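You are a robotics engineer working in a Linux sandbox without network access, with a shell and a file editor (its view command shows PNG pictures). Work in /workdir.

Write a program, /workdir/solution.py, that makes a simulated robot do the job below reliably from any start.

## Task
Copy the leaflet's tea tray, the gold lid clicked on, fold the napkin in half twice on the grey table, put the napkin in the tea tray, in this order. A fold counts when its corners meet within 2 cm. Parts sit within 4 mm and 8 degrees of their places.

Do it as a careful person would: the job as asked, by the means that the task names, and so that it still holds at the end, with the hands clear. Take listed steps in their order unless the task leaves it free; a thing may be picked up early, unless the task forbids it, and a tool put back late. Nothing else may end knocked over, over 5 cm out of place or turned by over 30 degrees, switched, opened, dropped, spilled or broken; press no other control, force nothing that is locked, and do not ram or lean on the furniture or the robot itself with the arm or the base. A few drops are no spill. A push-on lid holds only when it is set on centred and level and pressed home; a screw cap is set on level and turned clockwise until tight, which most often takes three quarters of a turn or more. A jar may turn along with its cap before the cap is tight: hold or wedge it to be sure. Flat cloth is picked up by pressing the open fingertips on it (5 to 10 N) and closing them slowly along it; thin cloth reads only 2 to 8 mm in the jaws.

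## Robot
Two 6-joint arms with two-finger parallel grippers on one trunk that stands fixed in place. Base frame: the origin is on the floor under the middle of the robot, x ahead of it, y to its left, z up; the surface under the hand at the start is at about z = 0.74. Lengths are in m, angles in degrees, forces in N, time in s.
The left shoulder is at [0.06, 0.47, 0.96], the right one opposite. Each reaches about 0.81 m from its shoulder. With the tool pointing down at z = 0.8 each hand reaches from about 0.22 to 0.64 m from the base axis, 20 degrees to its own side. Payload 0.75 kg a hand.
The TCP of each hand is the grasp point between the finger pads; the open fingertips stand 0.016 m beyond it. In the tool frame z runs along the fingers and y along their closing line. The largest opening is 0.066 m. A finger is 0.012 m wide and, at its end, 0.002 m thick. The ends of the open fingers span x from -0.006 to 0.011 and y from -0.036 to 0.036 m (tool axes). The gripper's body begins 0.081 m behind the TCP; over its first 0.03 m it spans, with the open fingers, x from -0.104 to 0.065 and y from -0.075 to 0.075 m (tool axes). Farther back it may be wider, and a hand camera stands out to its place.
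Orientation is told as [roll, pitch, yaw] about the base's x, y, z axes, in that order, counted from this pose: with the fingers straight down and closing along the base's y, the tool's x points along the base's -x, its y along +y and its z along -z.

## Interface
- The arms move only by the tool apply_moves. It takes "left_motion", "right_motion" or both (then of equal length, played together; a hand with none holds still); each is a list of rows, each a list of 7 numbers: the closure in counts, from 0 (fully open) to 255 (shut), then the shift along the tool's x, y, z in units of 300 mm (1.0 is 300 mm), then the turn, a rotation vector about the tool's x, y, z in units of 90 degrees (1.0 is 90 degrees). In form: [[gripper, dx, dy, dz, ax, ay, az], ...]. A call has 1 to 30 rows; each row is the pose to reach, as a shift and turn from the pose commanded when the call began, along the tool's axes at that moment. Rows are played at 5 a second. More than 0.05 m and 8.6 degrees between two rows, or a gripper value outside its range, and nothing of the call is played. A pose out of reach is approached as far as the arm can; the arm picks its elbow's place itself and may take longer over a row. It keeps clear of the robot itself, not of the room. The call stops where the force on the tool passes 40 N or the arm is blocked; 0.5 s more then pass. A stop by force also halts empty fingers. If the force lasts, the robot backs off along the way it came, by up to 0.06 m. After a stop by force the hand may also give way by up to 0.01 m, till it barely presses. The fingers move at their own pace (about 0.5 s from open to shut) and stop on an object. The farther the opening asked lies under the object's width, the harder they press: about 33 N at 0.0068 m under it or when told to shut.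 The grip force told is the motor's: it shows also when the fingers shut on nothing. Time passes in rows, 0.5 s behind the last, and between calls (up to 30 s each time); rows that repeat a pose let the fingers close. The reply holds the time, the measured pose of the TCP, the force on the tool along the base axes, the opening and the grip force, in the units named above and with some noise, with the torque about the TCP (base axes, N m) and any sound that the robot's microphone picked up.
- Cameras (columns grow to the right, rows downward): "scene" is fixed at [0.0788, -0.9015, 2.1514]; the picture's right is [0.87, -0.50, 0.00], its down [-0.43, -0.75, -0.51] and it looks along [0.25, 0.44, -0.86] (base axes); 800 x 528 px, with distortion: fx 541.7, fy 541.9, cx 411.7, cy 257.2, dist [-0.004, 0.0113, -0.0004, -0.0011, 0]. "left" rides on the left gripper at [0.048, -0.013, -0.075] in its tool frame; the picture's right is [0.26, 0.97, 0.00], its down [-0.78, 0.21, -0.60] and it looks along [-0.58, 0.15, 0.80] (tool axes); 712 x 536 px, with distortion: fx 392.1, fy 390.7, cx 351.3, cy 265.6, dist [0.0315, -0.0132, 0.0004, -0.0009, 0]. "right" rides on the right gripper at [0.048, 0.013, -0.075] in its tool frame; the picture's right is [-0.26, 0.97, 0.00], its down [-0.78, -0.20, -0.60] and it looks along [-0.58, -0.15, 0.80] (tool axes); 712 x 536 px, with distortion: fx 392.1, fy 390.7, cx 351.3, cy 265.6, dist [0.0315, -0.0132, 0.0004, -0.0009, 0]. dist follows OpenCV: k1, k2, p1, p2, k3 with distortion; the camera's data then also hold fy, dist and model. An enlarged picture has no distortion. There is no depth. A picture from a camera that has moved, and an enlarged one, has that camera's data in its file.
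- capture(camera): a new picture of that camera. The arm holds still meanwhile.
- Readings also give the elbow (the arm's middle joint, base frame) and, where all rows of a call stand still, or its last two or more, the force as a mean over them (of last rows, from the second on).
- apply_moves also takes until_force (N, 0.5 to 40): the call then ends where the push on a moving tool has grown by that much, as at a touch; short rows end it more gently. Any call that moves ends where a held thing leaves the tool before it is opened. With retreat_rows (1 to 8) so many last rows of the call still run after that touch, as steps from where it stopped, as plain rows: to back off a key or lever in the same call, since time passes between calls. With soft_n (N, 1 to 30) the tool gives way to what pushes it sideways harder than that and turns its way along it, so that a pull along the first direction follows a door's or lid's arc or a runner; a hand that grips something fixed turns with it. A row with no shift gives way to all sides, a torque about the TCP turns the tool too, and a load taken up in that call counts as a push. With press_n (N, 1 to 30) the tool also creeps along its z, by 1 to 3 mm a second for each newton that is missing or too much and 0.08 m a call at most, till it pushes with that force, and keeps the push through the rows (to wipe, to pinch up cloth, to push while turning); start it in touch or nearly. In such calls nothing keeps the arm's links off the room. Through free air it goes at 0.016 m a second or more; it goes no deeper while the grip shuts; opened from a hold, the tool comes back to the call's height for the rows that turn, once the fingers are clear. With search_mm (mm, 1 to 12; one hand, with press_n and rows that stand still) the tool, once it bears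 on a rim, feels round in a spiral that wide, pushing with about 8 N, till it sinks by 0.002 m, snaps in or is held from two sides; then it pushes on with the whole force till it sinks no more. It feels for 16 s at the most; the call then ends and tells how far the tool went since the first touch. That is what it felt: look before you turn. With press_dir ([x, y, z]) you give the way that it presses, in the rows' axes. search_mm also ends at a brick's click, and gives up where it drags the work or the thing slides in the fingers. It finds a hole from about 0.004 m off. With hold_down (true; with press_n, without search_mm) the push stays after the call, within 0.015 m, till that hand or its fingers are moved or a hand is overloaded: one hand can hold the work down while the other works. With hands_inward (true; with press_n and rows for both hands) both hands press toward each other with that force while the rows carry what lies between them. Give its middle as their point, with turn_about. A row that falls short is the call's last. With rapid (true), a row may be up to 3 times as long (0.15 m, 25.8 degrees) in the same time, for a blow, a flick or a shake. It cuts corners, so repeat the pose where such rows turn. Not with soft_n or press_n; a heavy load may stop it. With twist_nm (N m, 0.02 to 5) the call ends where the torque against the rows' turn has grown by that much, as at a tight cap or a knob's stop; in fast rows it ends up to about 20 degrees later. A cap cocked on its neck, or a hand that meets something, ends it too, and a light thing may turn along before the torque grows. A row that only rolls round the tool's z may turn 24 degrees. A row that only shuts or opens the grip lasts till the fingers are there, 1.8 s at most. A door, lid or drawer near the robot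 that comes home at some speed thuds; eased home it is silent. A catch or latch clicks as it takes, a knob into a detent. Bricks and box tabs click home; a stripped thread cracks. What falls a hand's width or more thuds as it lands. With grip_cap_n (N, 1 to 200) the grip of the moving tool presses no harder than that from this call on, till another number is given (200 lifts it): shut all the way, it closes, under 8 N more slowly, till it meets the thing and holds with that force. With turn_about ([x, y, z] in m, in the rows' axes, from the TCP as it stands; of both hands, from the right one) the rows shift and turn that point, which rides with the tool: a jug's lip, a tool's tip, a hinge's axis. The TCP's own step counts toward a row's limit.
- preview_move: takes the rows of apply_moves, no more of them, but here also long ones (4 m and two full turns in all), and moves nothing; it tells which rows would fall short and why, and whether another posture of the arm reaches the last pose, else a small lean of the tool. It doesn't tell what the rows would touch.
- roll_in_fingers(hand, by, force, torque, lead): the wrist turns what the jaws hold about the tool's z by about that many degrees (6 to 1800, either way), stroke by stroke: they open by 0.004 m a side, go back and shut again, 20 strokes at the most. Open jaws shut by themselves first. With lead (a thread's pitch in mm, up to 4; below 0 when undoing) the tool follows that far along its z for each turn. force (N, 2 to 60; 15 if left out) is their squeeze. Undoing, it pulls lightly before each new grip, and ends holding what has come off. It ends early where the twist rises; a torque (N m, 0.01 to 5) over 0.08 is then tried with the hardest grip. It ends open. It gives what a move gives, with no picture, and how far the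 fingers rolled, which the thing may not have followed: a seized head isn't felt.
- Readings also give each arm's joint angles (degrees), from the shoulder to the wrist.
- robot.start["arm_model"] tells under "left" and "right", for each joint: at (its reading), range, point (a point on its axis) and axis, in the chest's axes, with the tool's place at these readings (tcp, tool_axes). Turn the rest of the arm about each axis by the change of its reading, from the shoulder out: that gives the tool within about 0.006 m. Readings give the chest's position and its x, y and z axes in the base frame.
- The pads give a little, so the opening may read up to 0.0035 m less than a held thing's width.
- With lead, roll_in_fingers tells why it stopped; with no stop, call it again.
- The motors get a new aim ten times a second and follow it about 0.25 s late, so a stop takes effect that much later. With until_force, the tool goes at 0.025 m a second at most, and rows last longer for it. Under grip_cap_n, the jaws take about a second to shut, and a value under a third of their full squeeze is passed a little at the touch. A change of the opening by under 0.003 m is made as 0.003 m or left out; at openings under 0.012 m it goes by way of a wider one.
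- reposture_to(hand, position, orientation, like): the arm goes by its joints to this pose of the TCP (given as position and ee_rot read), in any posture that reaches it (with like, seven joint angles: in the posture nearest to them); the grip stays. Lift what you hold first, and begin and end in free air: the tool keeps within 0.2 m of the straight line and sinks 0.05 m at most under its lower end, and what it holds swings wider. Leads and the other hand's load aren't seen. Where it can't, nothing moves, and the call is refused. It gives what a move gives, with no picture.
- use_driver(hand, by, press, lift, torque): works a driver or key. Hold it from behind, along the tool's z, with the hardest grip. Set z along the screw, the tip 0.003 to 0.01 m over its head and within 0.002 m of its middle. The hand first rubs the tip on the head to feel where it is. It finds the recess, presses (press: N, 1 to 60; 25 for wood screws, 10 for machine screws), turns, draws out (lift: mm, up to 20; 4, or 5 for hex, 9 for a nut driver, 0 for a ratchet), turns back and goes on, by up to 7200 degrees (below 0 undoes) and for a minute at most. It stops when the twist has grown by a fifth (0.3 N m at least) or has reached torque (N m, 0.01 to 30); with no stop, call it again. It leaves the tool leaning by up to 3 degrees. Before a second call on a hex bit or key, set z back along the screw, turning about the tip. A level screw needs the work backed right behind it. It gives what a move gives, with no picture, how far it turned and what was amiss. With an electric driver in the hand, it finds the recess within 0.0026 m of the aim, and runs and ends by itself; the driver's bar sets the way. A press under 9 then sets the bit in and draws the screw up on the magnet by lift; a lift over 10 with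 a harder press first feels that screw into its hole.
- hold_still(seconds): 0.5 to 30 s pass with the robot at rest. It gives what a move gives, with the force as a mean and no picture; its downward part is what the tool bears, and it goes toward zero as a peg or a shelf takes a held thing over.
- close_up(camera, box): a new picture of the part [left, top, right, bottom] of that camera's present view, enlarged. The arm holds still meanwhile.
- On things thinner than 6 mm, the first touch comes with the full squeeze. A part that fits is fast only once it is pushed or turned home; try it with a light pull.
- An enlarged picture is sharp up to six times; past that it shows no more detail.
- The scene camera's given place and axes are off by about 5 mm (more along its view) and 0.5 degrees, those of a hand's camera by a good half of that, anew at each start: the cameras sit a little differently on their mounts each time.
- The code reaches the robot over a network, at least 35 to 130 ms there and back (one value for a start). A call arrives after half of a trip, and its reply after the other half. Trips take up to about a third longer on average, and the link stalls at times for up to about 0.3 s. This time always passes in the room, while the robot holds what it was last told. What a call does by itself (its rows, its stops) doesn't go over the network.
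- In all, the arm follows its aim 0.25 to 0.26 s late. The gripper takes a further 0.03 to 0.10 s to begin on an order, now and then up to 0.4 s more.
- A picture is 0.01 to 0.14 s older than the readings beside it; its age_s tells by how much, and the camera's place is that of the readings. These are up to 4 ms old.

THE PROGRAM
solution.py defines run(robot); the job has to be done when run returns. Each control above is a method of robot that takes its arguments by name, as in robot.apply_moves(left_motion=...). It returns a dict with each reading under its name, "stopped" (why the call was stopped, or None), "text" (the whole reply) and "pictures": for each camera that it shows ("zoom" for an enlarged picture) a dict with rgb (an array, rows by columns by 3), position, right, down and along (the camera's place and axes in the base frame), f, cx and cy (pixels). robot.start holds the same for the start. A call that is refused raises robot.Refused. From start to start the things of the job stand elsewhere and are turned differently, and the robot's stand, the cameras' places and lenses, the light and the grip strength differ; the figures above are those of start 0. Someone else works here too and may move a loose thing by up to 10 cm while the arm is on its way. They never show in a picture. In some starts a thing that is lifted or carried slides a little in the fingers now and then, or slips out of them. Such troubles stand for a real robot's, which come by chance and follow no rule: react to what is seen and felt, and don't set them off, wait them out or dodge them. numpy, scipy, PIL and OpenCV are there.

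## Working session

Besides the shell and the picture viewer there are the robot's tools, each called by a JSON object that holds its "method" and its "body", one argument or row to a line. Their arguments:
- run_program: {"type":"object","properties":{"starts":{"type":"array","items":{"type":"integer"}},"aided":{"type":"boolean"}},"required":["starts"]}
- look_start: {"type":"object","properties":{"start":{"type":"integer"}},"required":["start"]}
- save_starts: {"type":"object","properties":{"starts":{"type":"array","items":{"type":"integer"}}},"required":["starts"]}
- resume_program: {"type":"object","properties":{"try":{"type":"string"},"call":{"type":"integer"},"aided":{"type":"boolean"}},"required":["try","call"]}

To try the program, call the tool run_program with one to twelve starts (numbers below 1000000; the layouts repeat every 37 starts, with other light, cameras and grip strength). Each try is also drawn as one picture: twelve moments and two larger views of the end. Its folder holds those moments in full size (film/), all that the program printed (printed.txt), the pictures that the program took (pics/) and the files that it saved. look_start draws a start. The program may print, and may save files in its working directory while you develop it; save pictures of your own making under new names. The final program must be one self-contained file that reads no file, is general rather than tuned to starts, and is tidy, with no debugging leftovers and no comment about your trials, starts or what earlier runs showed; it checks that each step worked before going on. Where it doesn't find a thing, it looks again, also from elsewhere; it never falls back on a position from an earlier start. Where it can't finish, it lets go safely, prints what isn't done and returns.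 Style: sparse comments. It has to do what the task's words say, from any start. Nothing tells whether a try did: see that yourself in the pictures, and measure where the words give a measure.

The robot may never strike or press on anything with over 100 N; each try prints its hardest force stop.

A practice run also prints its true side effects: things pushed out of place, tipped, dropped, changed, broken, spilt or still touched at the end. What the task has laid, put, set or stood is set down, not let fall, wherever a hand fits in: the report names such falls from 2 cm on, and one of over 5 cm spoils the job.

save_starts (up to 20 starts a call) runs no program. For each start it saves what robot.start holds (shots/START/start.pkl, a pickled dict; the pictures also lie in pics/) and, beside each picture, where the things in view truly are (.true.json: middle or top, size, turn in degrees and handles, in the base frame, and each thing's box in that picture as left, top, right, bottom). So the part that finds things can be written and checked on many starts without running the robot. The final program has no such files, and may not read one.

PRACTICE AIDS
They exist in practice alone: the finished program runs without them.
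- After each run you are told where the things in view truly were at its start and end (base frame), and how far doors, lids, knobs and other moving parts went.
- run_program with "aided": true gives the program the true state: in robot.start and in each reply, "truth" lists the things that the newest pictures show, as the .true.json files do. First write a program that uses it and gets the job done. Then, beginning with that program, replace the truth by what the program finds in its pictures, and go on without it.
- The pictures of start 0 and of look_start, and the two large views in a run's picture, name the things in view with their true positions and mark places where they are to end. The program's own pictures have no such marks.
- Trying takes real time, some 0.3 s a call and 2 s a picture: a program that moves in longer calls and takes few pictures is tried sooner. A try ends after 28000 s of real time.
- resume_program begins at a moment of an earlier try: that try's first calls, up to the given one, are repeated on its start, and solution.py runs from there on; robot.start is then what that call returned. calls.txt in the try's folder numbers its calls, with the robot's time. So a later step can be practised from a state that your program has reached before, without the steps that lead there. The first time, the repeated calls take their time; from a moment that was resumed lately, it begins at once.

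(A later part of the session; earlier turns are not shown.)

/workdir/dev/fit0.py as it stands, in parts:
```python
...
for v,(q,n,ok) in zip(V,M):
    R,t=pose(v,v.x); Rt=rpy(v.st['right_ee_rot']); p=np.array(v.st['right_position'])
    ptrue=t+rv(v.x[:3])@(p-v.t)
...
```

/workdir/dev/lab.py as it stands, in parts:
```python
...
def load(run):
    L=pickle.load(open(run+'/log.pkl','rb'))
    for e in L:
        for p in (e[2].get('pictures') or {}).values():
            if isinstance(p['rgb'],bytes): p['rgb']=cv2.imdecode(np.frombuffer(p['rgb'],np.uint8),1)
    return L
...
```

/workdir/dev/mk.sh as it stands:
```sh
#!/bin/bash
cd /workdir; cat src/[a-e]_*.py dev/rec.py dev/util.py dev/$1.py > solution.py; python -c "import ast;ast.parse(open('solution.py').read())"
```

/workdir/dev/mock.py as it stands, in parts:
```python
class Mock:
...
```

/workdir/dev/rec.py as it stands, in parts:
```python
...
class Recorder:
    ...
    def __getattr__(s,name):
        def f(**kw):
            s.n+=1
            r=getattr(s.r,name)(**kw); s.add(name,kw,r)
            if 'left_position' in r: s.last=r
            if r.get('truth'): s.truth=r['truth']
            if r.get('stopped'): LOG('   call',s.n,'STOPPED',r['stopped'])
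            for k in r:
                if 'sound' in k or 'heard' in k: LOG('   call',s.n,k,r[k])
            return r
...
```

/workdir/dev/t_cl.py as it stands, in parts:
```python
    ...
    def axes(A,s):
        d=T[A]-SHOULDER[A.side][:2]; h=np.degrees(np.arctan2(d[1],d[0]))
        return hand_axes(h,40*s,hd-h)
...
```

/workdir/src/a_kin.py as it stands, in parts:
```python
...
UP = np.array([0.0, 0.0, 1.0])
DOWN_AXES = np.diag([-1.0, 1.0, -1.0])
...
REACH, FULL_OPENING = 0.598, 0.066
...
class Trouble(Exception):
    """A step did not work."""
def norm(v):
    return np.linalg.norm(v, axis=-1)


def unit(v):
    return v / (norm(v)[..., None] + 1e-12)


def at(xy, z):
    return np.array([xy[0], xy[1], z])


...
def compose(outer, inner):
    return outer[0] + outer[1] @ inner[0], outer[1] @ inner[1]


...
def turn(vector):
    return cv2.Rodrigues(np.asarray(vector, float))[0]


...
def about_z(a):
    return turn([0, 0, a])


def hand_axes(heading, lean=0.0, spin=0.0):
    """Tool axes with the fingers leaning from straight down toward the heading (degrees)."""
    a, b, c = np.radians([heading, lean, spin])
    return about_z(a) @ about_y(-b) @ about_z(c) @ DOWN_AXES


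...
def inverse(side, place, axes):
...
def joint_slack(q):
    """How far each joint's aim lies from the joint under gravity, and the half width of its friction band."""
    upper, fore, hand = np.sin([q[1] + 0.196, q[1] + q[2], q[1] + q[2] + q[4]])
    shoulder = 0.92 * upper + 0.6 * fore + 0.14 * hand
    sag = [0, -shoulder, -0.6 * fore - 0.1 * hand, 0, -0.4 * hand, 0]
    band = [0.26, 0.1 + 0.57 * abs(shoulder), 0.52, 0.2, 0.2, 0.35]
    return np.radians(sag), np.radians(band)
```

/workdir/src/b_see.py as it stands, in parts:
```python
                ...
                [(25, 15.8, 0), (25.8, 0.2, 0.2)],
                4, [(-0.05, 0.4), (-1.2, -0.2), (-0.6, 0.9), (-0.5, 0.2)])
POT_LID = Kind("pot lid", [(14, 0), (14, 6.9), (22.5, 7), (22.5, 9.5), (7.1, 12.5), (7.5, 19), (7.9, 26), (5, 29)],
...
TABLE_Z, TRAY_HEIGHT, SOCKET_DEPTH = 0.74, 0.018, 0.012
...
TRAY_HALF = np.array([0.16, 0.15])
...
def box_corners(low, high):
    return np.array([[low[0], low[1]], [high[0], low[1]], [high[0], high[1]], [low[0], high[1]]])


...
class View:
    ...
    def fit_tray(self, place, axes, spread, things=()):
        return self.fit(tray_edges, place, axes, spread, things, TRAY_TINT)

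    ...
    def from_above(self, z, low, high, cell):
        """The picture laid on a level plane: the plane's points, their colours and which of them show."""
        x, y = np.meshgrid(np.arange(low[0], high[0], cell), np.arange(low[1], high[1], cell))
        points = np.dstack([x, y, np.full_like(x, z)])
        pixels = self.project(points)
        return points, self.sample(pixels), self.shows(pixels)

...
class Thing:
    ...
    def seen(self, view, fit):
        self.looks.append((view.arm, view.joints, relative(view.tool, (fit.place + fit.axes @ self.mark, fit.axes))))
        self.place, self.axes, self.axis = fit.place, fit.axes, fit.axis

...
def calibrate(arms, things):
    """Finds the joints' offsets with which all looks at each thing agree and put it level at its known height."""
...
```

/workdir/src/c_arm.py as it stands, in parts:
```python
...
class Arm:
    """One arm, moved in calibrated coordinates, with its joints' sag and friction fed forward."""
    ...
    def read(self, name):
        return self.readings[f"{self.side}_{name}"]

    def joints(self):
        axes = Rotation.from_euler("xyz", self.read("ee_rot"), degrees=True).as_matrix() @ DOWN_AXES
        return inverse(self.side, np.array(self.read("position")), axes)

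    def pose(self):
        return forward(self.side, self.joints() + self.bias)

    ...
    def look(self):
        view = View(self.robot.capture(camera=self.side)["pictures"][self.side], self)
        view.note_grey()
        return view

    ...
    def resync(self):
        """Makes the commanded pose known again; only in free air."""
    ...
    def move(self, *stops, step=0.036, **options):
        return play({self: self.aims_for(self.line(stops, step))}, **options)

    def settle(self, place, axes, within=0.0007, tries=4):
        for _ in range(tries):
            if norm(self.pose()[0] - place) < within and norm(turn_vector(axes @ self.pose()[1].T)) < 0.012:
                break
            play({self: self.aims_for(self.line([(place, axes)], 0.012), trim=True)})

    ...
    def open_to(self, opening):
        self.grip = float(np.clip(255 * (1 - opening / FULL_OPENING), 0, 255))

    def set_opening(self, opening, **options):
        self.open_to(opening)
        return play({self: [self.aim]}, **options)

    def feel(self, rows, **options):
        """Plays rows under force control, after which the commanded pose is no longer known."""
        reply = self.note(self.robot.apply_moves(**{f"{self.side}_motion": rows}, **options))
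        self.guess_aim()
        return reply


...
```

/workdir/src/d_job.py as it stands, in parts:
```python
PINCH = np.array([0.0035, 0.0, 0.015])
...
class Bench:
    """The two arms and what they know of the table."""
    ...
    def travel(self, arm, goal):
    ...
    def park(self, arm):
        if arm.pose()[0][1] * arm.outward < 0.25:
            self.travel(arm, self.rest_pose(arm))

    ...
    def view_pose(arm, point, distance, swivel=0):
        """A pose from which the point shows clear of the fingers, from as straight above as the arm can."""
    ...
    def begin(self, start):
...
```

View /workdir/runs/011_start1/film.png

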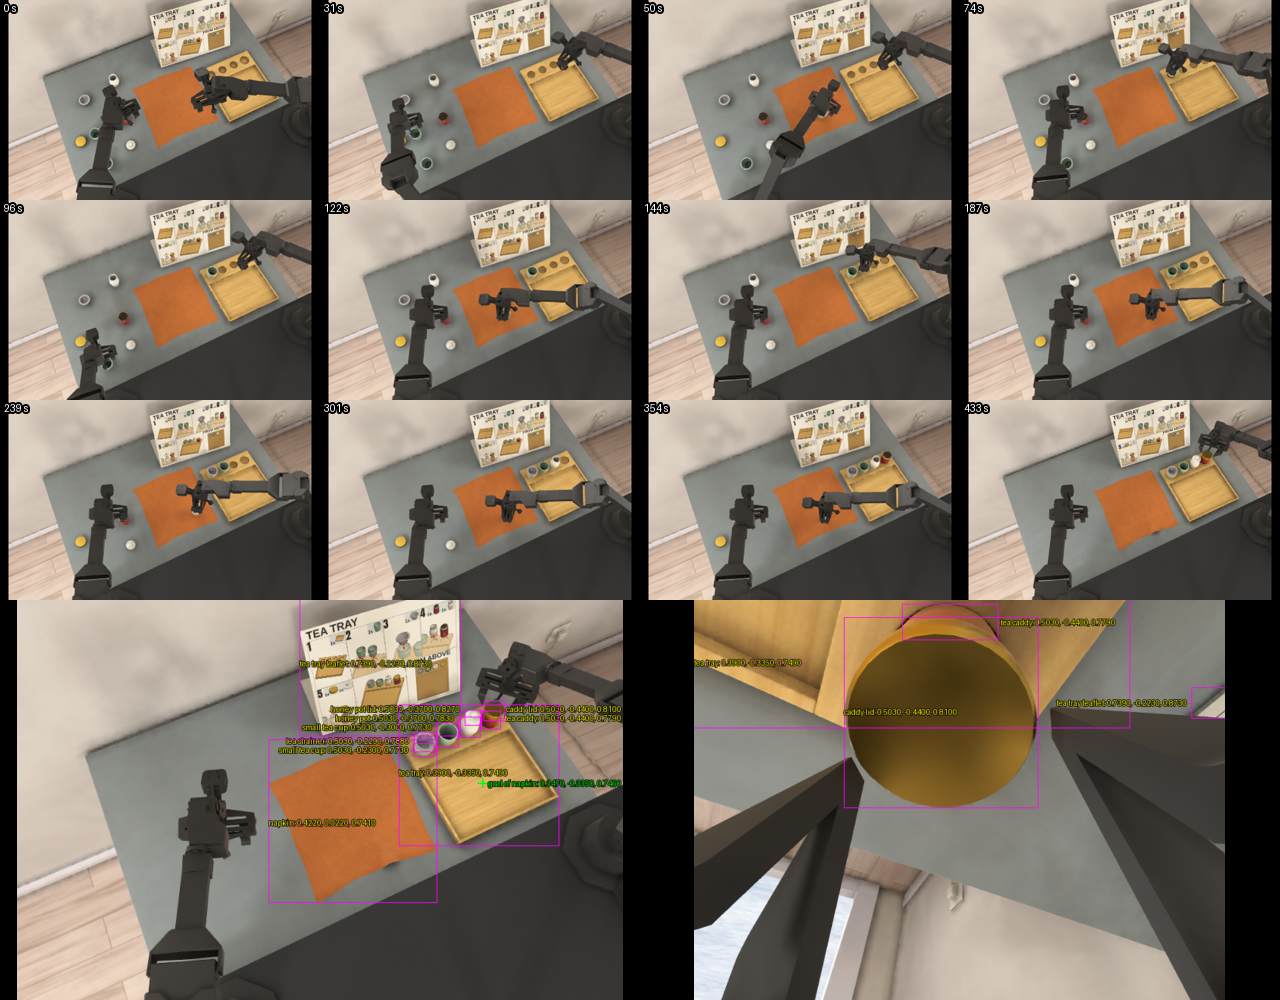

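```bash
cd /workdir && cat > dev/e9.py <<'EOF'
exec(open('/workdir/dev/lab.py').read())
def chain(run):
    L=load(run); cmd={'left':None,'right':None}; out=[]; lastnap=None
    for name,kw,r,prev in L:
        for t in r.get('truth') or []:
            if t['name']=='napkin':
                c=np.array(t['own_corners'])
                if lastnap is not None and abs(c-lastnap).max()>.003: print('napkin moved by call',r['n'],((c-lastnap)[:,:2]*1000).round().tolist(),t['top_z'])
                lastnap=c
        if name=='reposture_to': cmd[kw['hand']]=(np.array(kw['position']),Rotation.from_euler('xyz',kw['orientation'],degrees=True).as_matrix()@DOWN_AXES)
        if name=='apply_moves':
            for h in cmd:
                rows=kw.get(h+'_motion')
                if rows is None or cmd[h] is None: continue
                if r['stopped'] or 'press_n' in kw: cmd[h]=None; continue
                P=[compose(cmd[h],(np.array(x[1:4])*.3,turn(np.array(x[4:])*np.pi/2))) for x in rows]
                out.append(dict(n=r['n'],h=h,a0=inverse(h,*cmd[h]),A=np.array([inverse(h,*p) for p in P]),q0=Arm(None,prev,h).joints(),q1=Arm(None,r,h).joints(),F=r[h+'_wrist_force'],grip=rows[-1][0]))
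                cmd[h]=P[-1]
    return out
C=[]
for s in (1,2,15):
    c=chain(f'runs/011_start{s}'); C.append(c)
pickle.dump(C,open('dev/e9.pkl','wb'))
for c in C[0]:
    if 42<c['n']<58 or 254<c['n']<270:
        sag,band=joint_slack(c['q1']); d=np.degrees
        print(c['n'],len(c['A']),'daim',d(c['A'][-1]-c['a0']),'dq',d(c['q1']-c['q0']),'lead/band',(c['A'][-1]-c['q1']-sag)/band)
EOF
python dev/e9.py
```

```text
napkin moved by call 283 [[-6.0, 4.0], [-11.0, 7.0], [-14.0, 3.0], [-8.0, -3.0]] 0.748
napkin moved by call 284 [[-11.0, -4.0], [-9.0, 10.0], [-11.0, 1.0], [-9.0, 0.0]] 0.756
napkin moved by call 266 [[5.0, 13.0], [-10.0, 16.0], [-9.0, 2.0], [2.0, 3.0]] 0.748
napkin moved by call 267 [[1.0, -6.0], [-3.0, 9.0], [-3.0, 1.0], [-1.0, 1.0]] 0.76
napkin moved by call 268 [[-2.0, -1.0], [0.0, -1.0], [0.0, 0.0], [0.0, -1.0]] 0.76
napkin moved by call 276 [[-1.0, 4.0], [0.0, 0.0], [0.0, 0.0], [0.0, 0.0]] 0.755
43 4 daim [-0.37  2.78 -1.25  0.39 -0.35  0.  ] dq [-0.46  1.55 -0.77  0.45 -0.57  0.1 ] lead/band [-1.52  0.76 -0.66  0.57  0.1  -0.42]
44 1 daim [ 0.74 -1.6   1.04 -0.4   0.4   0.  ] dq [-0.06 -0.03  0.09 -0.02  0.64 -0.04] lead/band [ 1.57 -1.2   1.17 -1.31 -1.11 -0.29]
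45 1 daim [ 0.15 -0.16  0.09  0.2  -0.42  0.  ] dq [ 0.26 -0.09  0.17 -0.23 -0.08  0.09] lead/band [ 1.11 -1.3   1.01  0.86 -2.8  -0.54]
46 1 daim [-0.67 -0.08 -1.13  0.2  -0.34 -0.  ] dq [-0.01 -0.41  0.12  0.18 -1.2  -0.11] lead/band [-1.42 -0.87 -1.38  0.97  1.57 -0.22]
48 4 daim [-0.14  2.1  -0.18 -0.19  0.61 -0.04] dq [-0.28  0.77 -0.54  0.08  0.77 -0.01] lead/band [-0.89  0.79 -0.7  -0.36  0.76 -0.3 ]
49 1 daim [ 0.63 -1.6   1.24 -0.   -0.51  0.  ] dq [-0.02 -0.19  0.71  0.   -0.42 -0.03] lead/band [ 1.62 -0.97  0.3  -0.37  0.29 -0.21]
50 1 daim [ 0.16  0.8  -1.04  0.    0.4  -0.  ] dq [ 0.22 -0.13 -0.22  0.    0.25  0.02] lead/band [ 1.38  0.19 -1.28 -0.37  1.06 -0.28]
51 1 daim [-0.68  0.8  -0.14 -0.   -0.2   0.  ] dq [-0.02  0.16 -0.3   0.02 -0.06 -0.13] lead/band [-1.14  0.99 -0.98 -0.45  0.38  0.1 ]
53 1 daim [-0.03 -0.8   1.17 -0.23  0.25  0.02] dq [-0.05 -0.01  0.19 -0.25  0.31 -0.02] lead/band [-1.04 -0.    0.89 -0.33  0.07  0.21]
54 1 daim [ 0.56 -0.   -1.04  0.4  -0.4   0.  ] dq [-0.04  0.01 -0.2   0.26 -0.31 -0.08] lead/band [ 1.25 -0.01 -0.72  0.39 -0.39  0.44]
55 1 daim [ 0.07  0.    1.04 -0.4   0.4  -0.  ] dq [ 0.03  0.01 -0.05 -0.02  0.44  0.04] lead/band [ 1.39 -0.03  1.38 -1.51 -0.63  0.31]
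56 1 daim [ 0.04 -0.    0.2  -0.1  -0.4   0.  ] dq [-0.01 -0.01  0.47 -0.12 -0.27 -0.05] lead/band [ 1.57 -0.02  0.84 -1.42 -1.3   0.45]
57 6 daim [-0.1   2.75  0.3   0.31 -2.44 -0.02] dq [ 0.08  1.43  0.15 -0.09 -2.09  0.12] lead/band [ 0.86  1.63  1.11  0.61 -3.02  0.04]
255 4 daim [-0.98  1.24 -1.12  2.35 -0.17 -1.71] dq [-0.91  1.29 -0.42  2.04  0.02 -1.25] lead/band [-1.78  0.7  -0.39  1.64 -0.48 -1.61]
256 1 daim [-0.07 -1.48  1.04  0.13 -0.2   0.35] dq [-0.23 -0.08  0.31  0.34 -0.23  0.02] lead/band [-1.18 -1.2   1.01  0.56 -0.35 -0.67]
257 1 daim [ 0.72 -0.15 -0.52 -0.53  0.4  -0.  ] dq [ 0.04 -0.05  0.05 -0.37  0.39 -0.09] lead/band [ 1.44 -1.33 -0.09 -0.24 -0.32 -0.41]
258 1 daim [ 0.11 -0.1  -0.52  0.4  -0.4  -0.  ] dq [ 0.05 -0.06 -0.73  0.37 -0.09 -0.11] lead/band [ 1.68 -1.38  0.33 -0.11 -1.81 -0.1 ]
260 4 daim [-0.95  2.1   0.84  0.77  0.37 -1.01] dq [-0.04  0.64  0.3   0.49  0.19 -0.33] lead/band [-1.82  0.58  1.35  1.31 -0.95 -2.04]
261 1 daim [-0.21 -1.49  0.18 -0.2  -0.2  -0.37] dq [-0.41 -0.04  0.12  0.17 -0.12 -1.08] lead/band [-1.07 -1.36  1.47 -0.54 -1.35  0.01]
262 1 daim [ 0.73 -0.27  0.06 -0.2   0.2   1.07] dq [ 0.13 -0.3   0.12 -0.28  0.03  0.85] lead/band [ 1.24 -1.33  1.37 -0.12 -0.47  0.62]
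263 1 daim [ 0.06  1.75 -1.29  0.4  -0.2  -0.35] dq [ 0.07  0.64 -1.12  0.11  0.39  0.04] lead/band [ 1.22  0.18  1.06  1.33 -3.4  -0.48]
265 1 daim [-0.71 -1.36  0.85  0.29 -0.23 -0.57] dq [ 0.01 -0.05  0.26  0.24 -0.4  -0.1 ] lead/band [-1.54 -1.58  2.19  1.59 -2.55 -1.81]
266 1 daim [-0.14 -0.43  0.59 -0.27  0.88 -0.28] dq [-0.16 -0.49  0.64  0.03  0.58 -0.45] lead/band [-1.45 -1.51  2.09  0.11 -1.1  -1.33]
267 1 daim [ 0.4   1.92 -1.66  0.   -0.42  0.63] dq [-0.03  0.33 -0.59  0.03 -0.14 -0.05] lead/band [ 0.2   0.63  0.04 -0.02 -2.5   0.61]
268 1 daim [ 0.26 -1.49  1.04  0.   -0.28 -0.  ] dq [ 0.05 -0.21  0.7  -0.06 -0.9   0.13] lead/band [ 1.02 -1.08  0.69  0.26  0.6   0.25]
269 5 daim [-0.26  2.75  0.79  0.25 -1.75 -0.11] dq [-0.02  0.83  0.45  0.13 -1.17 -0.14] lead/band [ 0.11  1.5   1.34  0.86 -2.3   0.31]
```

```bash
cd /workdir && sed -i 's/^                4, \[(-0.05, 0.4)/                7.5, [(-0.05, 0.4)/' src/b_see.py && cat > src/e_cloth.py <<'EOF'


CLOTH_Z, CELL = TABLE_Z + 0.002, 0.002
CLOTH_AREA = (0.12, -0.68), (0.82, 0.42)


class Outline:
    """The napkin's outline on the table, gathered from pictures."""

    def __init__(self, bench):
        self.bench, self.votes, self.points = bench, 0, None
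        self.rim, self.unseen = np.zeros((0, 2)), np.zeros((0, 2))

    def add(self, view, z=CLOTH_Z):
        self.points, colours, shown = view.from_above(z, *CLOTH_AREA, CELL)
        tones = np.log((colours + 5) / (view.arm.grey + 5))
        cloth = (tones[..., 0] - tones[..., 2] > 0.5) & (tones[..., 0] - tones[..., 1] > 0.1)
        tray = self.bench.tray
        rays = unit(view.eye - self.points)
        on_tray = [np.all(abs((self.points + rays * lift / rays[..., 2:] - tray.place) @ tray.axes[:, :2]) < TRAY_HALF + 0.004, 2)
                   for lift in (0, TRAY_HEIGHT)]
        cloth &= ~on_tray[0] & ~on_tray[1]
        shown &= rays[..., 2] > 0.5
        self.votes = self.votes + np.where(cloth, 1, -1) * shown * (rays[..., 2] / norm(view.eye - self.points)) ** 3
        blobs = cv2.morphologyEx((self.votes > 0).astype(np.uint8), cv2.MORPH_OPEN, np.ones((3, 3)))
        contours = cv2.findContours(blobs, cv2.RETR_EXTERNAL, cv2.CHAIN_APPROX_NONE)[0]
        contours = [c for c in contours if self.points[c[:, 0, 1], c[:, 0, 0], 0].min() < 0.62]
        if contours:
            columns, rows = max(contours, key=cv2.contourArea)[:, 0].T
            self.rim = self.points[rows, columns, :2]
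            self.unseen = self.rim[cv2.dilate((self.votes == 0).astype(np.uint8), np.ones((5, 5)))[rows, columns] > 0]

    def corners(self):
        """Near right, far right, far left and near left."""
        angle = np.radians((cv2.minAreaRect(self.rim.astype(np.float32))[2] + 45) % 90 - 45)
        diagonals = box_corners((-1, -1), (1, 1)) @ about_z(angle)[:2, :2].T
        return self.rim[np.argmax(self.rim @ diagonals.T, 0)]


class Napkin:
    def __init__(self, bench):
        self.bench, self.left, self.right = bench, bench.left, bench.right

    def survey(self, points):
        """Looks at the given points, then wherever the outline is still unseen."""
        outline, points = Outline(self.bench), list(points)
        for _ in range(8):
            if not points:
                if len(outline.rim) and len(outline.unseen) < 6:
                    return outline
                near = (norm(outline.unseen[:, None] - outline.unseen) < 0.08).sum(1)
                points = [outline.unseen[np.argmax(near)]] if len(near) else [np.random.uniform((0.3, -0.2), (0.6, 0.2))]
            point = at(points.pop(0), CLOTH_Z)
            arm, other = self.bench.arms[::1 if point[1] > 0 else -1]
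            self.bench.park(other)
            arm.open_to(FULL_OPENING)
            poses = (self.bench.view_pose(arm, point, distance, swivel) for distance in (0.36, 0.25) for swivel in (0, 30, -30))
            self.bench.travel(arm, next(pose for pose in poses if pose))
            outline.add(arm.look())
        raise Trouble("the napkin was not found")

    def see_corner(self, arm, corner, outward):
        """The corner's place, from a close look."""
        outline = Outline(self.bench)
        outline.add(arm.look())
        near = outline.rim[norm(outline.rim - corner) < 0.05]
        if len(near):
            found = near[np.argmax(near @ outward)]
            if norm(found - corner) < 0.04 and not np.any(norm(outline.unseen - found) < 0.008):
                return found
        return None

    def pinch(self, arm, point, axes, opening=0.05, force=7):
        """Presses the open fingertips on the cloth and closes them slowly."""
        tips = at(point, CLOTH_Z + 0.007) - axes @ PINCH
        arm.open_to(opening)
        arm.move((tips + 0.02 * UP, axes), (tips, axes), step=0.015)
        arm.settle(tips, axes, 0.002, 2)
        rows = [[grip] + [0] * 6 for grip in np.r_[[arm.grip] * 7, np.linspace(arm.grip, 255, 14), 255, 255].tolist()]
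        arm.grip = 255.0
        arm.feel(rows, press_n=force, press_dir=(axes.T @ -UP).tolist())
        return arm.read("opening")
EOF
cat > dev/util.py <<'EOF'

def truth(robot,name): return [t for t in robot.truth if t['name']==name]
def zoom_at(robot,P,half):
    p=robot.start['pictures']['scene']; q=np.array([p['right'],p['down'],p['along']])@(np.array(P)-p['position'])
    c=q[:2]/q[2]*p['f']+[p['cx'],p['cy']]; h=max(half/q[2]*p['f'],44)
    c=np.clip(c,[1.5*h,h],[800-1.5*h,528-h])
    return robot.close_up(camera='scene',box=[int(c[0]-1.5*h),int(c[1]-h),int(c[0]+1.5*h),int(c[1]+h)])
def say(A,tag): LOG(tag,A.side,'tips',np.round((A.pose()[0]+A.pose()[1]@PINCH)*1000).tolist(),'open',A.read('opening'),'F',A.read('wrist_force'),'roll %.1f'%np.degrees(A.pose()[1][2,1]))
def nap(robot,tag):
    t=truth(robot,'napkin')
    if t: LOG(tag,(np.array(t[0]['own_corners'])*1000).astype(int).tolist(),t[0].get('lies_open'),t[0].get('top_z'),{k:v for k,v in t[0].items() if k not in('name','centre','corners','own_corners','lies_open','top_z','box')})
def prepare(robot):
    b=Bench(robot); robot.bench=b; b.begin(robot.start)
    b.park(b.right)
    for pt,sw in (((.38,-.12),-10),):
        b.travel(b.left,b.view_pose(b.left,at(pt,.74),.33,sw)); v=b.left.look(); f=v.fit_tray(b.tray.place,b.tray.axes,[.012,.012,.006,.02,.02,.03])
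        if f.share>.55 and f.count>80: b.tray.seen(v,f); b.calibrate()
        LOG('left sees tray',round(f.share,2),f.count)
    return b
EOF
cat > dev/t_pinch.py <<'EOF'
def main(robot):
    b=prepare(robot); N=Napkin(b)
    k=VARIANT[round(truth(robot,'napkin')[0]['centre'][0],2)] if 0 else None
    c=N.survey([(.45,.1),(.45,-.1)]).corners(); LOG('corners',(c*1000).round().tolist()); nap(robot,'truth')
    u=unit(c[1]+c[2]-c[0]-c[3]); v=np.array([-u[1],u[0]]); hd=np.degrees(np.arctan2(u[1],u[0]))
    for arm,corner,s,(op,force,lean,turn_,iu,iv) in ((b.right,c[0],1,PAR[0]),(b.left,c[3],-1,PAR[1])):
        b.park(b.arms[arm is b.left])
        P=corner+iu*u+s*iv*v; ax=hand_axes(hd+s*turn_,lean)
        b.travel(arm,(at(P,.81)-ax@PINCH,ax)); arm.resync()
        f=N.see_corner(arm,corner,-u-s*v); LOG('corner close',f is not None and ((f-corner)*1000).round())
        if f is not None: P=P+f-corner
        N.pinch(arm,P,ax,op,force); say(arm,'pinched %s'%((op,force,lean,turn_,iu,iv),)); arm.look(); nap(robot,'pinched')
        arm.move((arm.pose()[0]+.05*UP+at(u,0)*.01,ax),step=.012); say(arm,'lifted'); arm.look(); zoom_at(robot,at(P,.77),.1); nap(robot,'lifted')
        arm.move((arm.pose()[0]-.04*UP-at(u,0)*.01,ax),step=.012); arm.set_opening(.05); arm.move((arm.pose()[0]+.05*UP,ax)); arm.resync(); arm.look(); nap(robot,'released')
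EOF
python - <<'EOF'
s=open('/workdir/dev/t_pinch.py').read()
s=s.replace("    k=VARIANT[round(truth(robot,'napkin')[0]['centre'][0],2)] if 0 else None\n","    PAR=VARIANT[which(robot)]\n")
s='''VARIANT={1:((.05,7,0,0,.012,.035),(.066,7,0,0,.012,.043)),
 27:((.035,7,0,0,.012,.028),(.05,10,0,90,.035,.012)),
 15:((.05,7,25,0,.012,.035),(.05,7,0,-45,.025,.025)),
 2:((.05,5,0,0,.03,.04),(.025,7,0,0,.012,.022))}
'''+s
open('/workdir/dev/t_pinch.py','w').write(s)
import pickle
K={}
for i in range(37):
    d=pickle.load(open(f'/workdir/shots/{i}/start.pkl','rb')); K[i]=[round(x,3) for x in d['left_position'][:2]+d['right_position'][:2]]
open('/workdir/dev/util.py','a').write('''LAYOUTS=%r
def which(robot): return min(LAYOUTS,key=lambda i:norm(np.array(robot.start['left_position'][:2]+robot.start['right_position'][:2])-LAYOUTS[i]))
'''%K)
EOF
cat > dev/m1.py <<'EOF'
exec(open('/workdir/dev/lab.py').read()); exec(open('/workdir/dev/mock.py').read()); exec(open('/workdir/dev/util.py').read()); exec(open('/workdir/dev/%s.py'%sys.argv[2]).read())
m=Mock(int(sys.argv[1])); t0=time.time()
def LOG(*a): print('[%d %.0f]'%(m.n,m.t),*a)
def zoom_at(*a): pass
def nap(*a): pass
try: main(m)
finally: print([(k.name,((p-m.tray)*1000).round(1).tolist()) for k,p,R in m.parts if p[1]<0],time.time()-t0)
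EOF
python dev/m1.py 1 t_pinch 2>&1 | cut -c1-200 | tail; dev/mk.sh t_pinch
```

```text
[17 28] left sees tray 0.84 467
[30 49] corners [[264.0, -144.0], [604.0, -152.0], [606.0, 188.0], [268.0, 196.0]]
[32 53] corner close [ 0. -2.]
[34 61] pinched (0.05, 7, 0, 0, 0.012, 0.035) right tips [277.0, -111.0, 749.0] open 0.0 F [0, 0, 0] roll 0.0
[36 63] lifted right tips [286.0, -117.0, 792.0] open 0.0 F [0, 0, 0] roll -0.9
[44 74] corner close [-2.  2.]
[46 81] pinched (0.066, 7, 0, 0, 0.012, 0.043) left tips [277.0, 155.0, 749.0] open 0.0 F [0, 0, 0] roll -0.0
[48 84] lifted left tips [283.0, 157.0, 793.0] open 0.0 F [0, 0, 0] roll 0.8
[] 9.35743498802185
```

```bash
cd /workdir && ls && wc -l src/*.py dev/t_pinch.py && cat dev/t_pinch.py && cat src/e_cloth.py
```

```text
dev
pics
runs
shots
solution.py
src
start0
  109 src/a_kin.py
  380 src/b_see.py
  172 src/c_arm.py
  416 src/d_job.py
   82 src/e_cloth.py
   18 dev/t_pinch.py
 1177 total
VARIANT={1:((.05,7,0,0,.012,.035),(.066,7,0,0,.012,.043)),
 27:((.035,7,0,0,.012,.028),(.05,10,0,90,.035,.012)),
 15:((.05,7,25,0,.012,.035),(.05,7,0,-45,.025,.025)),
 2:((.05,5,0,0,.03,.04),(.025,7,0,0,.012,.022))}
def main(robot):
    b=prepare(robot); N=Napkin(b)
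    PAR=VARIANT[which(robot)]
    c=N.survey([(.45,.1),(.45,-.1)]).corners(); LOG('corners',(c*1000).round().tolist()); nap(robot,'truth')
    u=unit(c[1]+c[2]-c[0]-c[3]); v=np.array([-u[1],u[0]]); hd=np.degrees(np.arctan2(u[1],u[0]))
    for arm,corner,s,(op,force,lean,turn_,iu,iv) in ((b.right,c[0],1,PAR[0]),(b.left,c[3],-1,PAR[1])):
        b.park(b.arms[arm is b.left])
        P=corner+iu*u+s*iv*v; ax=hand_axes(hd+s*turn_,lean)
        b.travel(arm,(at(P,.81)-ax@PINCH,ax)); arm.resync()
        f=N.see_corner(arm,corner,-u-s*v); LOG('corner close',f is not None and ((f-corner)*1000).round())
        if f is not None: P=P+f-corner
        N.pinch(arm,P,ax,op,force); say(arm,'pinched %s'%((op,force,lean,turn_,iu,iv),)); arm.look(); nap(robot,'pinched')
        arm.move((arm.pose()[0]+.05*UP+at(u,0)*.01,ax),step=.012); say(arm,'lifted'); arm.look(); zoom_at(robot,at(P,.77),.1); nap(robot,'lifted')
        arm.move((arm.pose()[0]-.04*UP-at(u,0)*.01,ax),step=.012); arm.set_opening(.05); arm.move((arm.pose()[0]+.05*UP,ax)); arm.resync(); arm.look(); nap(robot,'released')


CLOTH_Z, CELL = TABLE_Z + 0.002, 0.002
CLOTH_AREA = (0.12, -0.68), (0.82, 0.42)


class Outline:
    """The napkin's outline on the table, gathered from pictures."""

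    def __init__(self, bench):
        self.bench, self.votes, self.points = bench, 0, None
        self.rim, self.unseen = np.zeros((0, 2)), np.zeros((0, 2))

    def add(self, view, z=CLOTH_Z):
        self.points, colours, shown = view.from_above(z, *CLOTH_AREA, CELL)
        tones = np.log((colours + 5) / (view.arm.grey + 5))
        cloth = (tones[..., 0] - tones[..., 2] > 0.5) & (tones[..., 0] - tones[..., 1] > 0.1)
        tray = self.bench.tray
        rays = unit(view.eye - self.points)
        on_tray = [np.all(abs((self.points + rays * lift / rays[..., 2:] - tray.place) @ tray.axes[:, :2]) < TRAY_HALF + 0.004, 2)
                   for lift in (0, TRAY_HEIGHT)]
        cloth &= ~on_tray[0] & ~on_tray[1]
        shown &= rays[..., 2] > 0.5
        self.votes = self.votes + np.where(cloth, 1, -1) * shown * (rays[..., 2] / norm(view.eye - self.points)) ** 3
        blobs = cv2.morphologyEx((self.votes > 0).astype(np.uint8), cv2.MORPH_OPEN, np.ones((3, 3)))
        contours = cv2.findContours(blobs, cv2.RETR_EXTERNAL, cv2.CHAIN_APPROX_NONE)[0]
        contours = [c for c in contours if self.points[c[:, 0, 1], c[:, 0, 0], 0].min() < 0.62]
        if contours:
            columns, rows = max(contours, key=cv2.contourArea)[:, 0].T
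            self.rim = self.points[rows, columns, :2]
            self.unseen = self.rim[cv2.dilate((self.votes == 0).astype(np.uint8), np.ones((5, 5)))[rows, columns] > 0]

    def corners(self):
        """Near right, far right, far left and near left."""
        angle = np.radians((cv2.minAreaRect(self.rim.astype(np.float32))[2] + 45) % 90 - 45)
        diagonals = box_corners((-1, -1), (1, 1)) @ about_z(angle)[:2, :2].T
        return self.rim[np.argmax(self.rim @ diagonals.T, 0)]


class Napkin:
    def __init__(self, bench):
        self.bench, self.left, self.right = bench, bench.left, bench.right

    def survey(self, points):
        """Looks at the given points, then wherever the outline is still unseen."""
        outline, points = Outline(self.bench), list(points)
        for _ in range(8):
            if not points:
                if len(outline.rim) and len(outline.unseen) < 6:
                    return outline
                near = (norm(outline.unseen[:, None] - outline.unseen) < 0.08).sum(1)
                points = [outline.unseen[np.argmax(near)]] if len(near) else [np.random.uniform((0.3, -0.2), (0.6, 0.2))]
            point = at(points.pop(0), CLOTH_Z)
            arm, other = self.bench.arms[::1 if point[1] > 0 else -1]
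            self.bench.park(other)
            arm.open_to(FULL_OPENING)
            poses = (self.bench.view_pose(arm, point, distance, swivel) for distance in (0.36, 0.25) for swivel in (0, 30, -30))
            self.bench.travel(arm, next(pose for pose in poses if pose))
            outline.add(arm.look())
        raise Trouble("the napkin was not found")

    def see_corner(self, arm, corner, outward):
        """The corner's place, from a close look."""
        outline = Outline(self.bench)
        outline.add(arm.look())
        near = outline.rim[norm(outline.rim - corner) < 0.05]
        if len(near):
            found = near[np.argmax(near @ outward)]
            if norm(found - corner) < 0.04 and not np.any(norm(outline.unseen - found) < 0.008):
                return found
        return None

    def pinch(self, arm, point, axes, opening=0.05, force=7):
        """Presses the open fingertips on the cloth and closes them slowly."""
        tips = at(point, CLOTH_Z + 0.007) - axes @ PINCH
        arm.open_to(opening)
        arm.move((tips + 0.02 * UP, axes), (tips, axes), step=0.015)
        arm.settle(tips, axes, 0.002, 2)
        rows = [[grip] + [0] * 6 for grip in np.r_[[arm.grip] * 7, np.linspace(arm.grip, 255, 14), 255, 255].tolist()]
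        arm.grip = 255.0
        arm.feel(rows, press_n=force, press_dir=(axes.T @ -UP).tolist())
        return arm.read("opening")
```

```bash
cd /workdir && cat src/a_kin.py src/c_arm.py
```

```text
import cv2
import numpy as np
from scipy.optimize import least_squares
from scipy.spatial.transform import Rotation

UP = np.array([0.0, 0.0, 1.0])
DOWN_AXES = np.diag([-1.0, 1.0, -1.0])
SHOULDER = {"left": np.array([0.06, 0.47, 0.96]), "right": np.array([0.06, -0.47, 0.96])}
UPPER_ARM, FOREARM, HAND = np.array([0.0595, 0.0, 0.3]), 0.3, 0.2
JOINT_LOW = np.radians([-170, -100, 14, -170, 8, -170])
JOINT_HIGH = np.radians([170, 68, 172, 170, 122, 170])
REACH, FULL_OPENING = 0.598, 0.066
BIAS_SPREAD = 0.03


class Trouble(Exception):
    """A step did not work."""


def norm(v):
    return np.linalg.norm(v, axis=-1)


def unit(v):
    return v / (norm(v)[..., None] + 1e-12)


def at(xy, z):
    return np.array([xy[0], xy[1], z])


def cross(a, b):
    return a[..., 0] * b[..., 1] - a[..., 1] * b[..., 0]


def compose(outer, inner):
    return outer[0] + outer[1] @ inner[0], outer[1] @ inner[1]


def relative(frame, pose):
    return frame[1].T @ (pose[0] - frame[0]), frame[1].T @ pose[1]


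def swing(a, b):
    """The shortest turn that takes direction a to b."""
    normal = np.cross(a, b)
    return turn(unit(normal if norm(normal) > 1e-9 else np.array([1.0, 0, 0])) * np.arctan2(norm(normal), a @ b))


def axes_about(axis):
    return swing(UP, axis)


def turn(vector):
    return cv2.Rodrigues(np.asarray(vector, float))[0]


def turn_vector(matrix):
    return Rotation.from_matrix(matrix).as_rotvec()


def about_y(a):
    return turn([0, a, 0])


def about_z(a):
    return turn([0, 0, a])


def hand_axes(heading, lean=0.0, spin=0.0):
    """Tool axes with the fingers leaning from straight down toward the heading (degrees)."""
    a, b, c = np.radians([heading, lean, spin])
    return about_z(a) @ about_y(-b) @ about_z(c) @ DOWN_AXES


def forward(side, q):
    upper = about_z(q[0]) @ about_y(q[1])
    fore = upper @ about_y(q[2])
    axes = fore @ about_z(q[3]) @ about_y(q[4]) @ about_z(q[5])
    return SHOULDER[side] + upper @ UPPER_ARM + FOREARM * fore[:, 2] + HAND * axes[:, 2], axes


def joint_axes(side, q):
    """A point on each joint's axis, and the axes."""
    frames = [about_z(q[0])]
    for about, angle in zip((about_y, about_y, about_z, about_y, about_z), q[1:]):
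        frames.append(frames[-1] @ about(angle))
    elbow = SHOULDER[side] + frames[1] @ UPPER_ARM
    wrist = elbow + FOREARM * frames[2][:, 2]
    return np.array([SHOULDER[side]] * 2 + [elbow] * 2 + [wrist] * 2), np.array([f[:, i] for f, i in zip(frames, (2, 1, 1, 2, 1, 2))])


def inverse(side, place, axes):
    wrist = place - HAND * axes[:, 2] - SHOULDER[side]
    span, upper, crook = norm(wrist), norm(UPPER_ARM), np.arctan2(UPPER_ARM[0], UPPER_ARM[2])
    rise = np.arccos(np.clip((upper ** 2 + span ** 2 - FOREARM ** 2) / (2 * upper * span), -1, 1))
    bend = np.arccos(np.clip((span ** 2 - upper ** 2 - FOREARM ** 2) / (2 * upper * FOREARM), -1, 1))
    q = [np.arctan2(wrist[1], wrist[0]), np.arctan2(norm(wrist[:2]), wrist[2]) - rise - crook, bend + crook]
    m = (about_z(q[0]) @ about_y(q[1] + q[2])).T @ axes
    return np.array(q + [np.arctan2(m[1, 2], m[0, 2]), np.arccos(np.clip(m[2, 2], -1, 1)), np.arctan2(m[2, 1], -m[2, 0])])


def joint_slack(q):
    """How far each joint's aim lies from the joint under gravity, and the half width of its friction band."""
    upper, fore, hand = np.sin([q[1] + 0.196, q[1] + q[2], q[1] + q[2] + q[4]])
    shoulder = 0.92 * upper + 0.6 * fore + 0.14 * hand
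    sag = [0, -shoulder, -0.6 * fore - 0.1 * hand, 0, -0.4 * hand, 0]
    band = [0.26, 0.1 + 0.57 * abs(shoulder), 0.52, 0.2, 0.2, 0.35]
    return np.radians(sag), np.radians(band)


def hand_points(opening):
    """Points on the outside of the fingers, the camera and the gripper's body, in the tool frame."""
    points = []
    for s in (0, 0.006, 0.012, 0.02, 0.03, 0.04, 0.052, 0.065, 0.08):
        for x in np.linspace(-0.0012 - 0.36 * s, 0.0086 + 0.205 * s, 3):
            points += [(x, side * (opening / 2 + y), 0.015 - s) for side in (1, -1) for y in (0.1 * s, 0.0023 + 0.42 * s)]
    points += [(x, y, -0.07) for x in (0.035, 0.05, 0.065) for y in (-0.03, -0.01, 0.01, 0.03)]
    points += [(x, y, -0.081) for x in np.linspace(-0.104, 0.03, 7) for y in np.linspace(-0.075, 0.075, 7)]
    points += [(0.065, y, z) for y in np.linspace(-0.06, 0.06, 5) for z in (-0.081, -0.11, -0.14)]
    return np.array(points)


def body_points(kind):
    a, z = (g.ravel() for g in np.meshgrid(np.linspace(0, 2 * np.pi, 12, endpoint=False), np.linspace(0, kind.height, 4)))
    return np.c_[kind.radius * np.cos(a), kind.radius * np.sin(a), z]


class Arm:
    """One arm, moved in calibrated coordinates, with its joints' sag and friction fed forward."""

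    STILL = np.radians([0.025, 0.025, 0.035, 0.08, 0.08, 0.25])

    def __init__(self, robot, readings, side):
        self.robot, self.readings, self.side = robot, readings, side
        self.shoulder, self.outward = SHOULDER[side], 1 if side == "left" else -1
        s = self.outward
        sight = np.array([[0.256 * s, 0.967, 0], [-0.7755, 0.205 * s, -0.597], [-0.577, 0.153 * s, 0.802]]).T
        self.camera = np.array([0.048, -0.013 * s, -0.075]), turn(turn_vector(sight))
        self.bias = np.zeros(6)
        self.greys, self.grey = [], np.array([145.0, 150.0, 150.0])
        self.grip, self.held = 0.0, None
        self.aim, self.synced = None, False
        self.guess_aim()

    def read(self, name):
        return self.readings[f"{self.side}_{name}"]

    def joints(self):
        axes = Rotation.from_euler("xyz", self.read("ee_rot"), degrees=True).as_matrix() @ DOWN_AXES
        return inverse(self.side, np.array(self.read("position")), axes)

    def pose(self):
        return forward(self.side, self.joints() + self.bias)

    def bearing(self, place):
        return np.degrees(np.arctan2(place[1] - self.shoulder[1], place[0] - self.shoulder[0]))

    def span(self, place, axes):
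        return norm(place - HAND * axes[:, 2] - self.shoulder)

    def reaches(self, place, axes, margin=0.0):
        if self.span(place, axes) > REACH - margin:
            return False
        q = inverse(self.side, place, axes)
        return bool(np.all(q > JOINT_LOW + 8 * margin) and np.all(q < JOINT_HIGH - 8 * margin))

    def drawn_in(self, place, axes):
        """The pose, pulled toward the shoulder if it is out of reach."""
        wrist = place - HAND * axes[:, 2] - self.shoulder
        room = np.sqrt(max((REACH - 0.001) ** 2 - wrist[2] ** 2, 0))
        return place - at(unit(wrist[:2]), 0) * max(norm(wrist[:2]) - room, 0), axes

    def note(self, reply):
        self.readings.update(reply)
        return reply

    def look(self):
        view = View(self.robot.capture(camera=self.side)["pictures"][self.side], self)
        view.note_grey()
        return view

    def guess_aim(self):
        q = self.joints()
        self.aim, self.synced = q + joint_slack(q)[0], False

    def resync(self):
        """Makes the commanded pose known again; only in free air."""
        if self.synced:
            return
        self.guess_aim()
        place, axes = forward(self.side, self.aim)
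        angles = Rotation.from_matrix(axes @ DOWN_AXES).as_euler("xyz", degrees=True)
        try:
            self.note(self.robot.reposture_to(hand=self.side, position=place.tolist(), orientation=angles.tolist(),
                                              like=self.read("joint angles")))
            self.synced = True
        except self.robot.Refused:
            pass

    def line(self, stops, step=0.036, start=None):
        """Poses along straight lines through the stops, one a row, slowing down at each stop."""
        place, axes = start or self.pose()
        poses = []
        for i, (goal, goal_axes) in enumerate(stops):
            rotation = turn_vector(goal_axes @ axes.T)
            count = int(np.ceil(max(norm(goal - place) / step, np.degrees(norm(rotation)) / 6.5) + 1e-6))
            shares = np.arange(1, count + 1) / count
            if norm(goal - place) / count > (0.004 if i == len(stops) - 1 else 0.016):
                shares = np.r_[0.35 / count, shares[:-1], 1 - 0.4 / count, 1 - 0.1 / count, 1]
            poses += [self.drawn_in(place + s * (goal - place), turn(s * rotation) @ axes) for s in shares]
            place, axes = goal, goal_axes
        return poses

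    def aims_for(self, poses, trim=False):
        q = self.joints()
        sag, band = joint_slack(q)
        lead = self.aim - q - sag
        excess = (lead - np.clip(lead, -band, band)) * trim
        aims, anchor, lead = [], q, np.zeros(6)
        for place, axes in poses:
            goal = inverse(self.side, place, axes) - self.bias
            moving = abs(goal - anchor) > self.STILL
            lead = np.where(moving, np.sign(goal - anchor), lead)
            anchor = np.where(moving, goal, anchor)
            sag, band = joint_slack(goal)
            aims.append(goal + sag + band * lead + excess * (excess * lead > 0))
        return aims

    def row_for(self, aim):
        shift, axes = relative(forward(self.side, self.aim), forward(self.side, aim))
        return [self.grip, *(shift / 0.3).tolist(), *(turn_vector(axes) / (np.pi / 2)).tolist()]

    def move(self, *stops, step=0.036, **options):
        return play({self: self.aims_for(self.line(stops, step))}, **options)

    def settle(self, place, axes, within=0.0007, tries=4):
        for _ in range(tries):
            if norm(self.pose()[0] - place) < within and norm(turn_vector(axes @ self.pose()[1].T)) < 0.012:
                break
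            play({self: self.aims_for(self.line([(place, axes)], 0.012), trim=True)})

    def relax(self):
        """Stops pressing on whatever the hand touches."""
        q = self.joints()
        return play({self: [q + joint_slack(q)[0]]})

    def open_to(self, opening):
        self.grip = float(np.clip(255 * (1 - opening / FULL_OPENING), 0, 255))

    def set_opening(self, opening, **options):
        self.open_to(opening)
        return play({self: [self.aim]}, **options)

    def feel(self, rows, **options):
        """Plays rows under force control, after which the commanded pose is no longer known."""
        reply = self.note(self.robot.apply_moves(**{f"{self.side}_motion": rows}, **options))
        self.guess_aim()
        return reply


def play(plans, **options):
    """Plays joint aims, a row each, for one arm or both."""
    arms = list(plans)
    steps = [np.array([arm.aim for arm in arms])]
    for i in range(max(len(aims) for aims in plans.values())):
        last, aims = steps[-1], np.array([plans[arm][min(i, len(plans[arm]) - 1)] for arm in arms])
        changes = [relative(forward(arm.side, a), forward(arm.side, b)) for arm, a, b in zip(arms, last, aims)]
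        count = 1 + int(max(abs(aims - last).max() / 0.3, *(max(norm(shift) / 0.047, norm(turn_vector(axes)) / 0.14) for shift, axes in changes)))
        steps += [last + (aims - last) * (k + 1) / count for k in range(count)]
    for begin in range(1, len(steps), 30):
        part = steps[begin:begin + 30]
        rows = {f"{arm.side}_motion": [arm.row_for(aims[i]) for aims in part] for i, arm in enumerate(arms)}
        reply = arms[0].note(arms[0].robot.apply_moves(**rows, **options))
        for arm, aim in zip(arms, part[-1]):
            arm.aim = aim
            if reply["stopped"]:
                arm.guess_aim()
        if reply["stopped"]:
            break
    return reply
```

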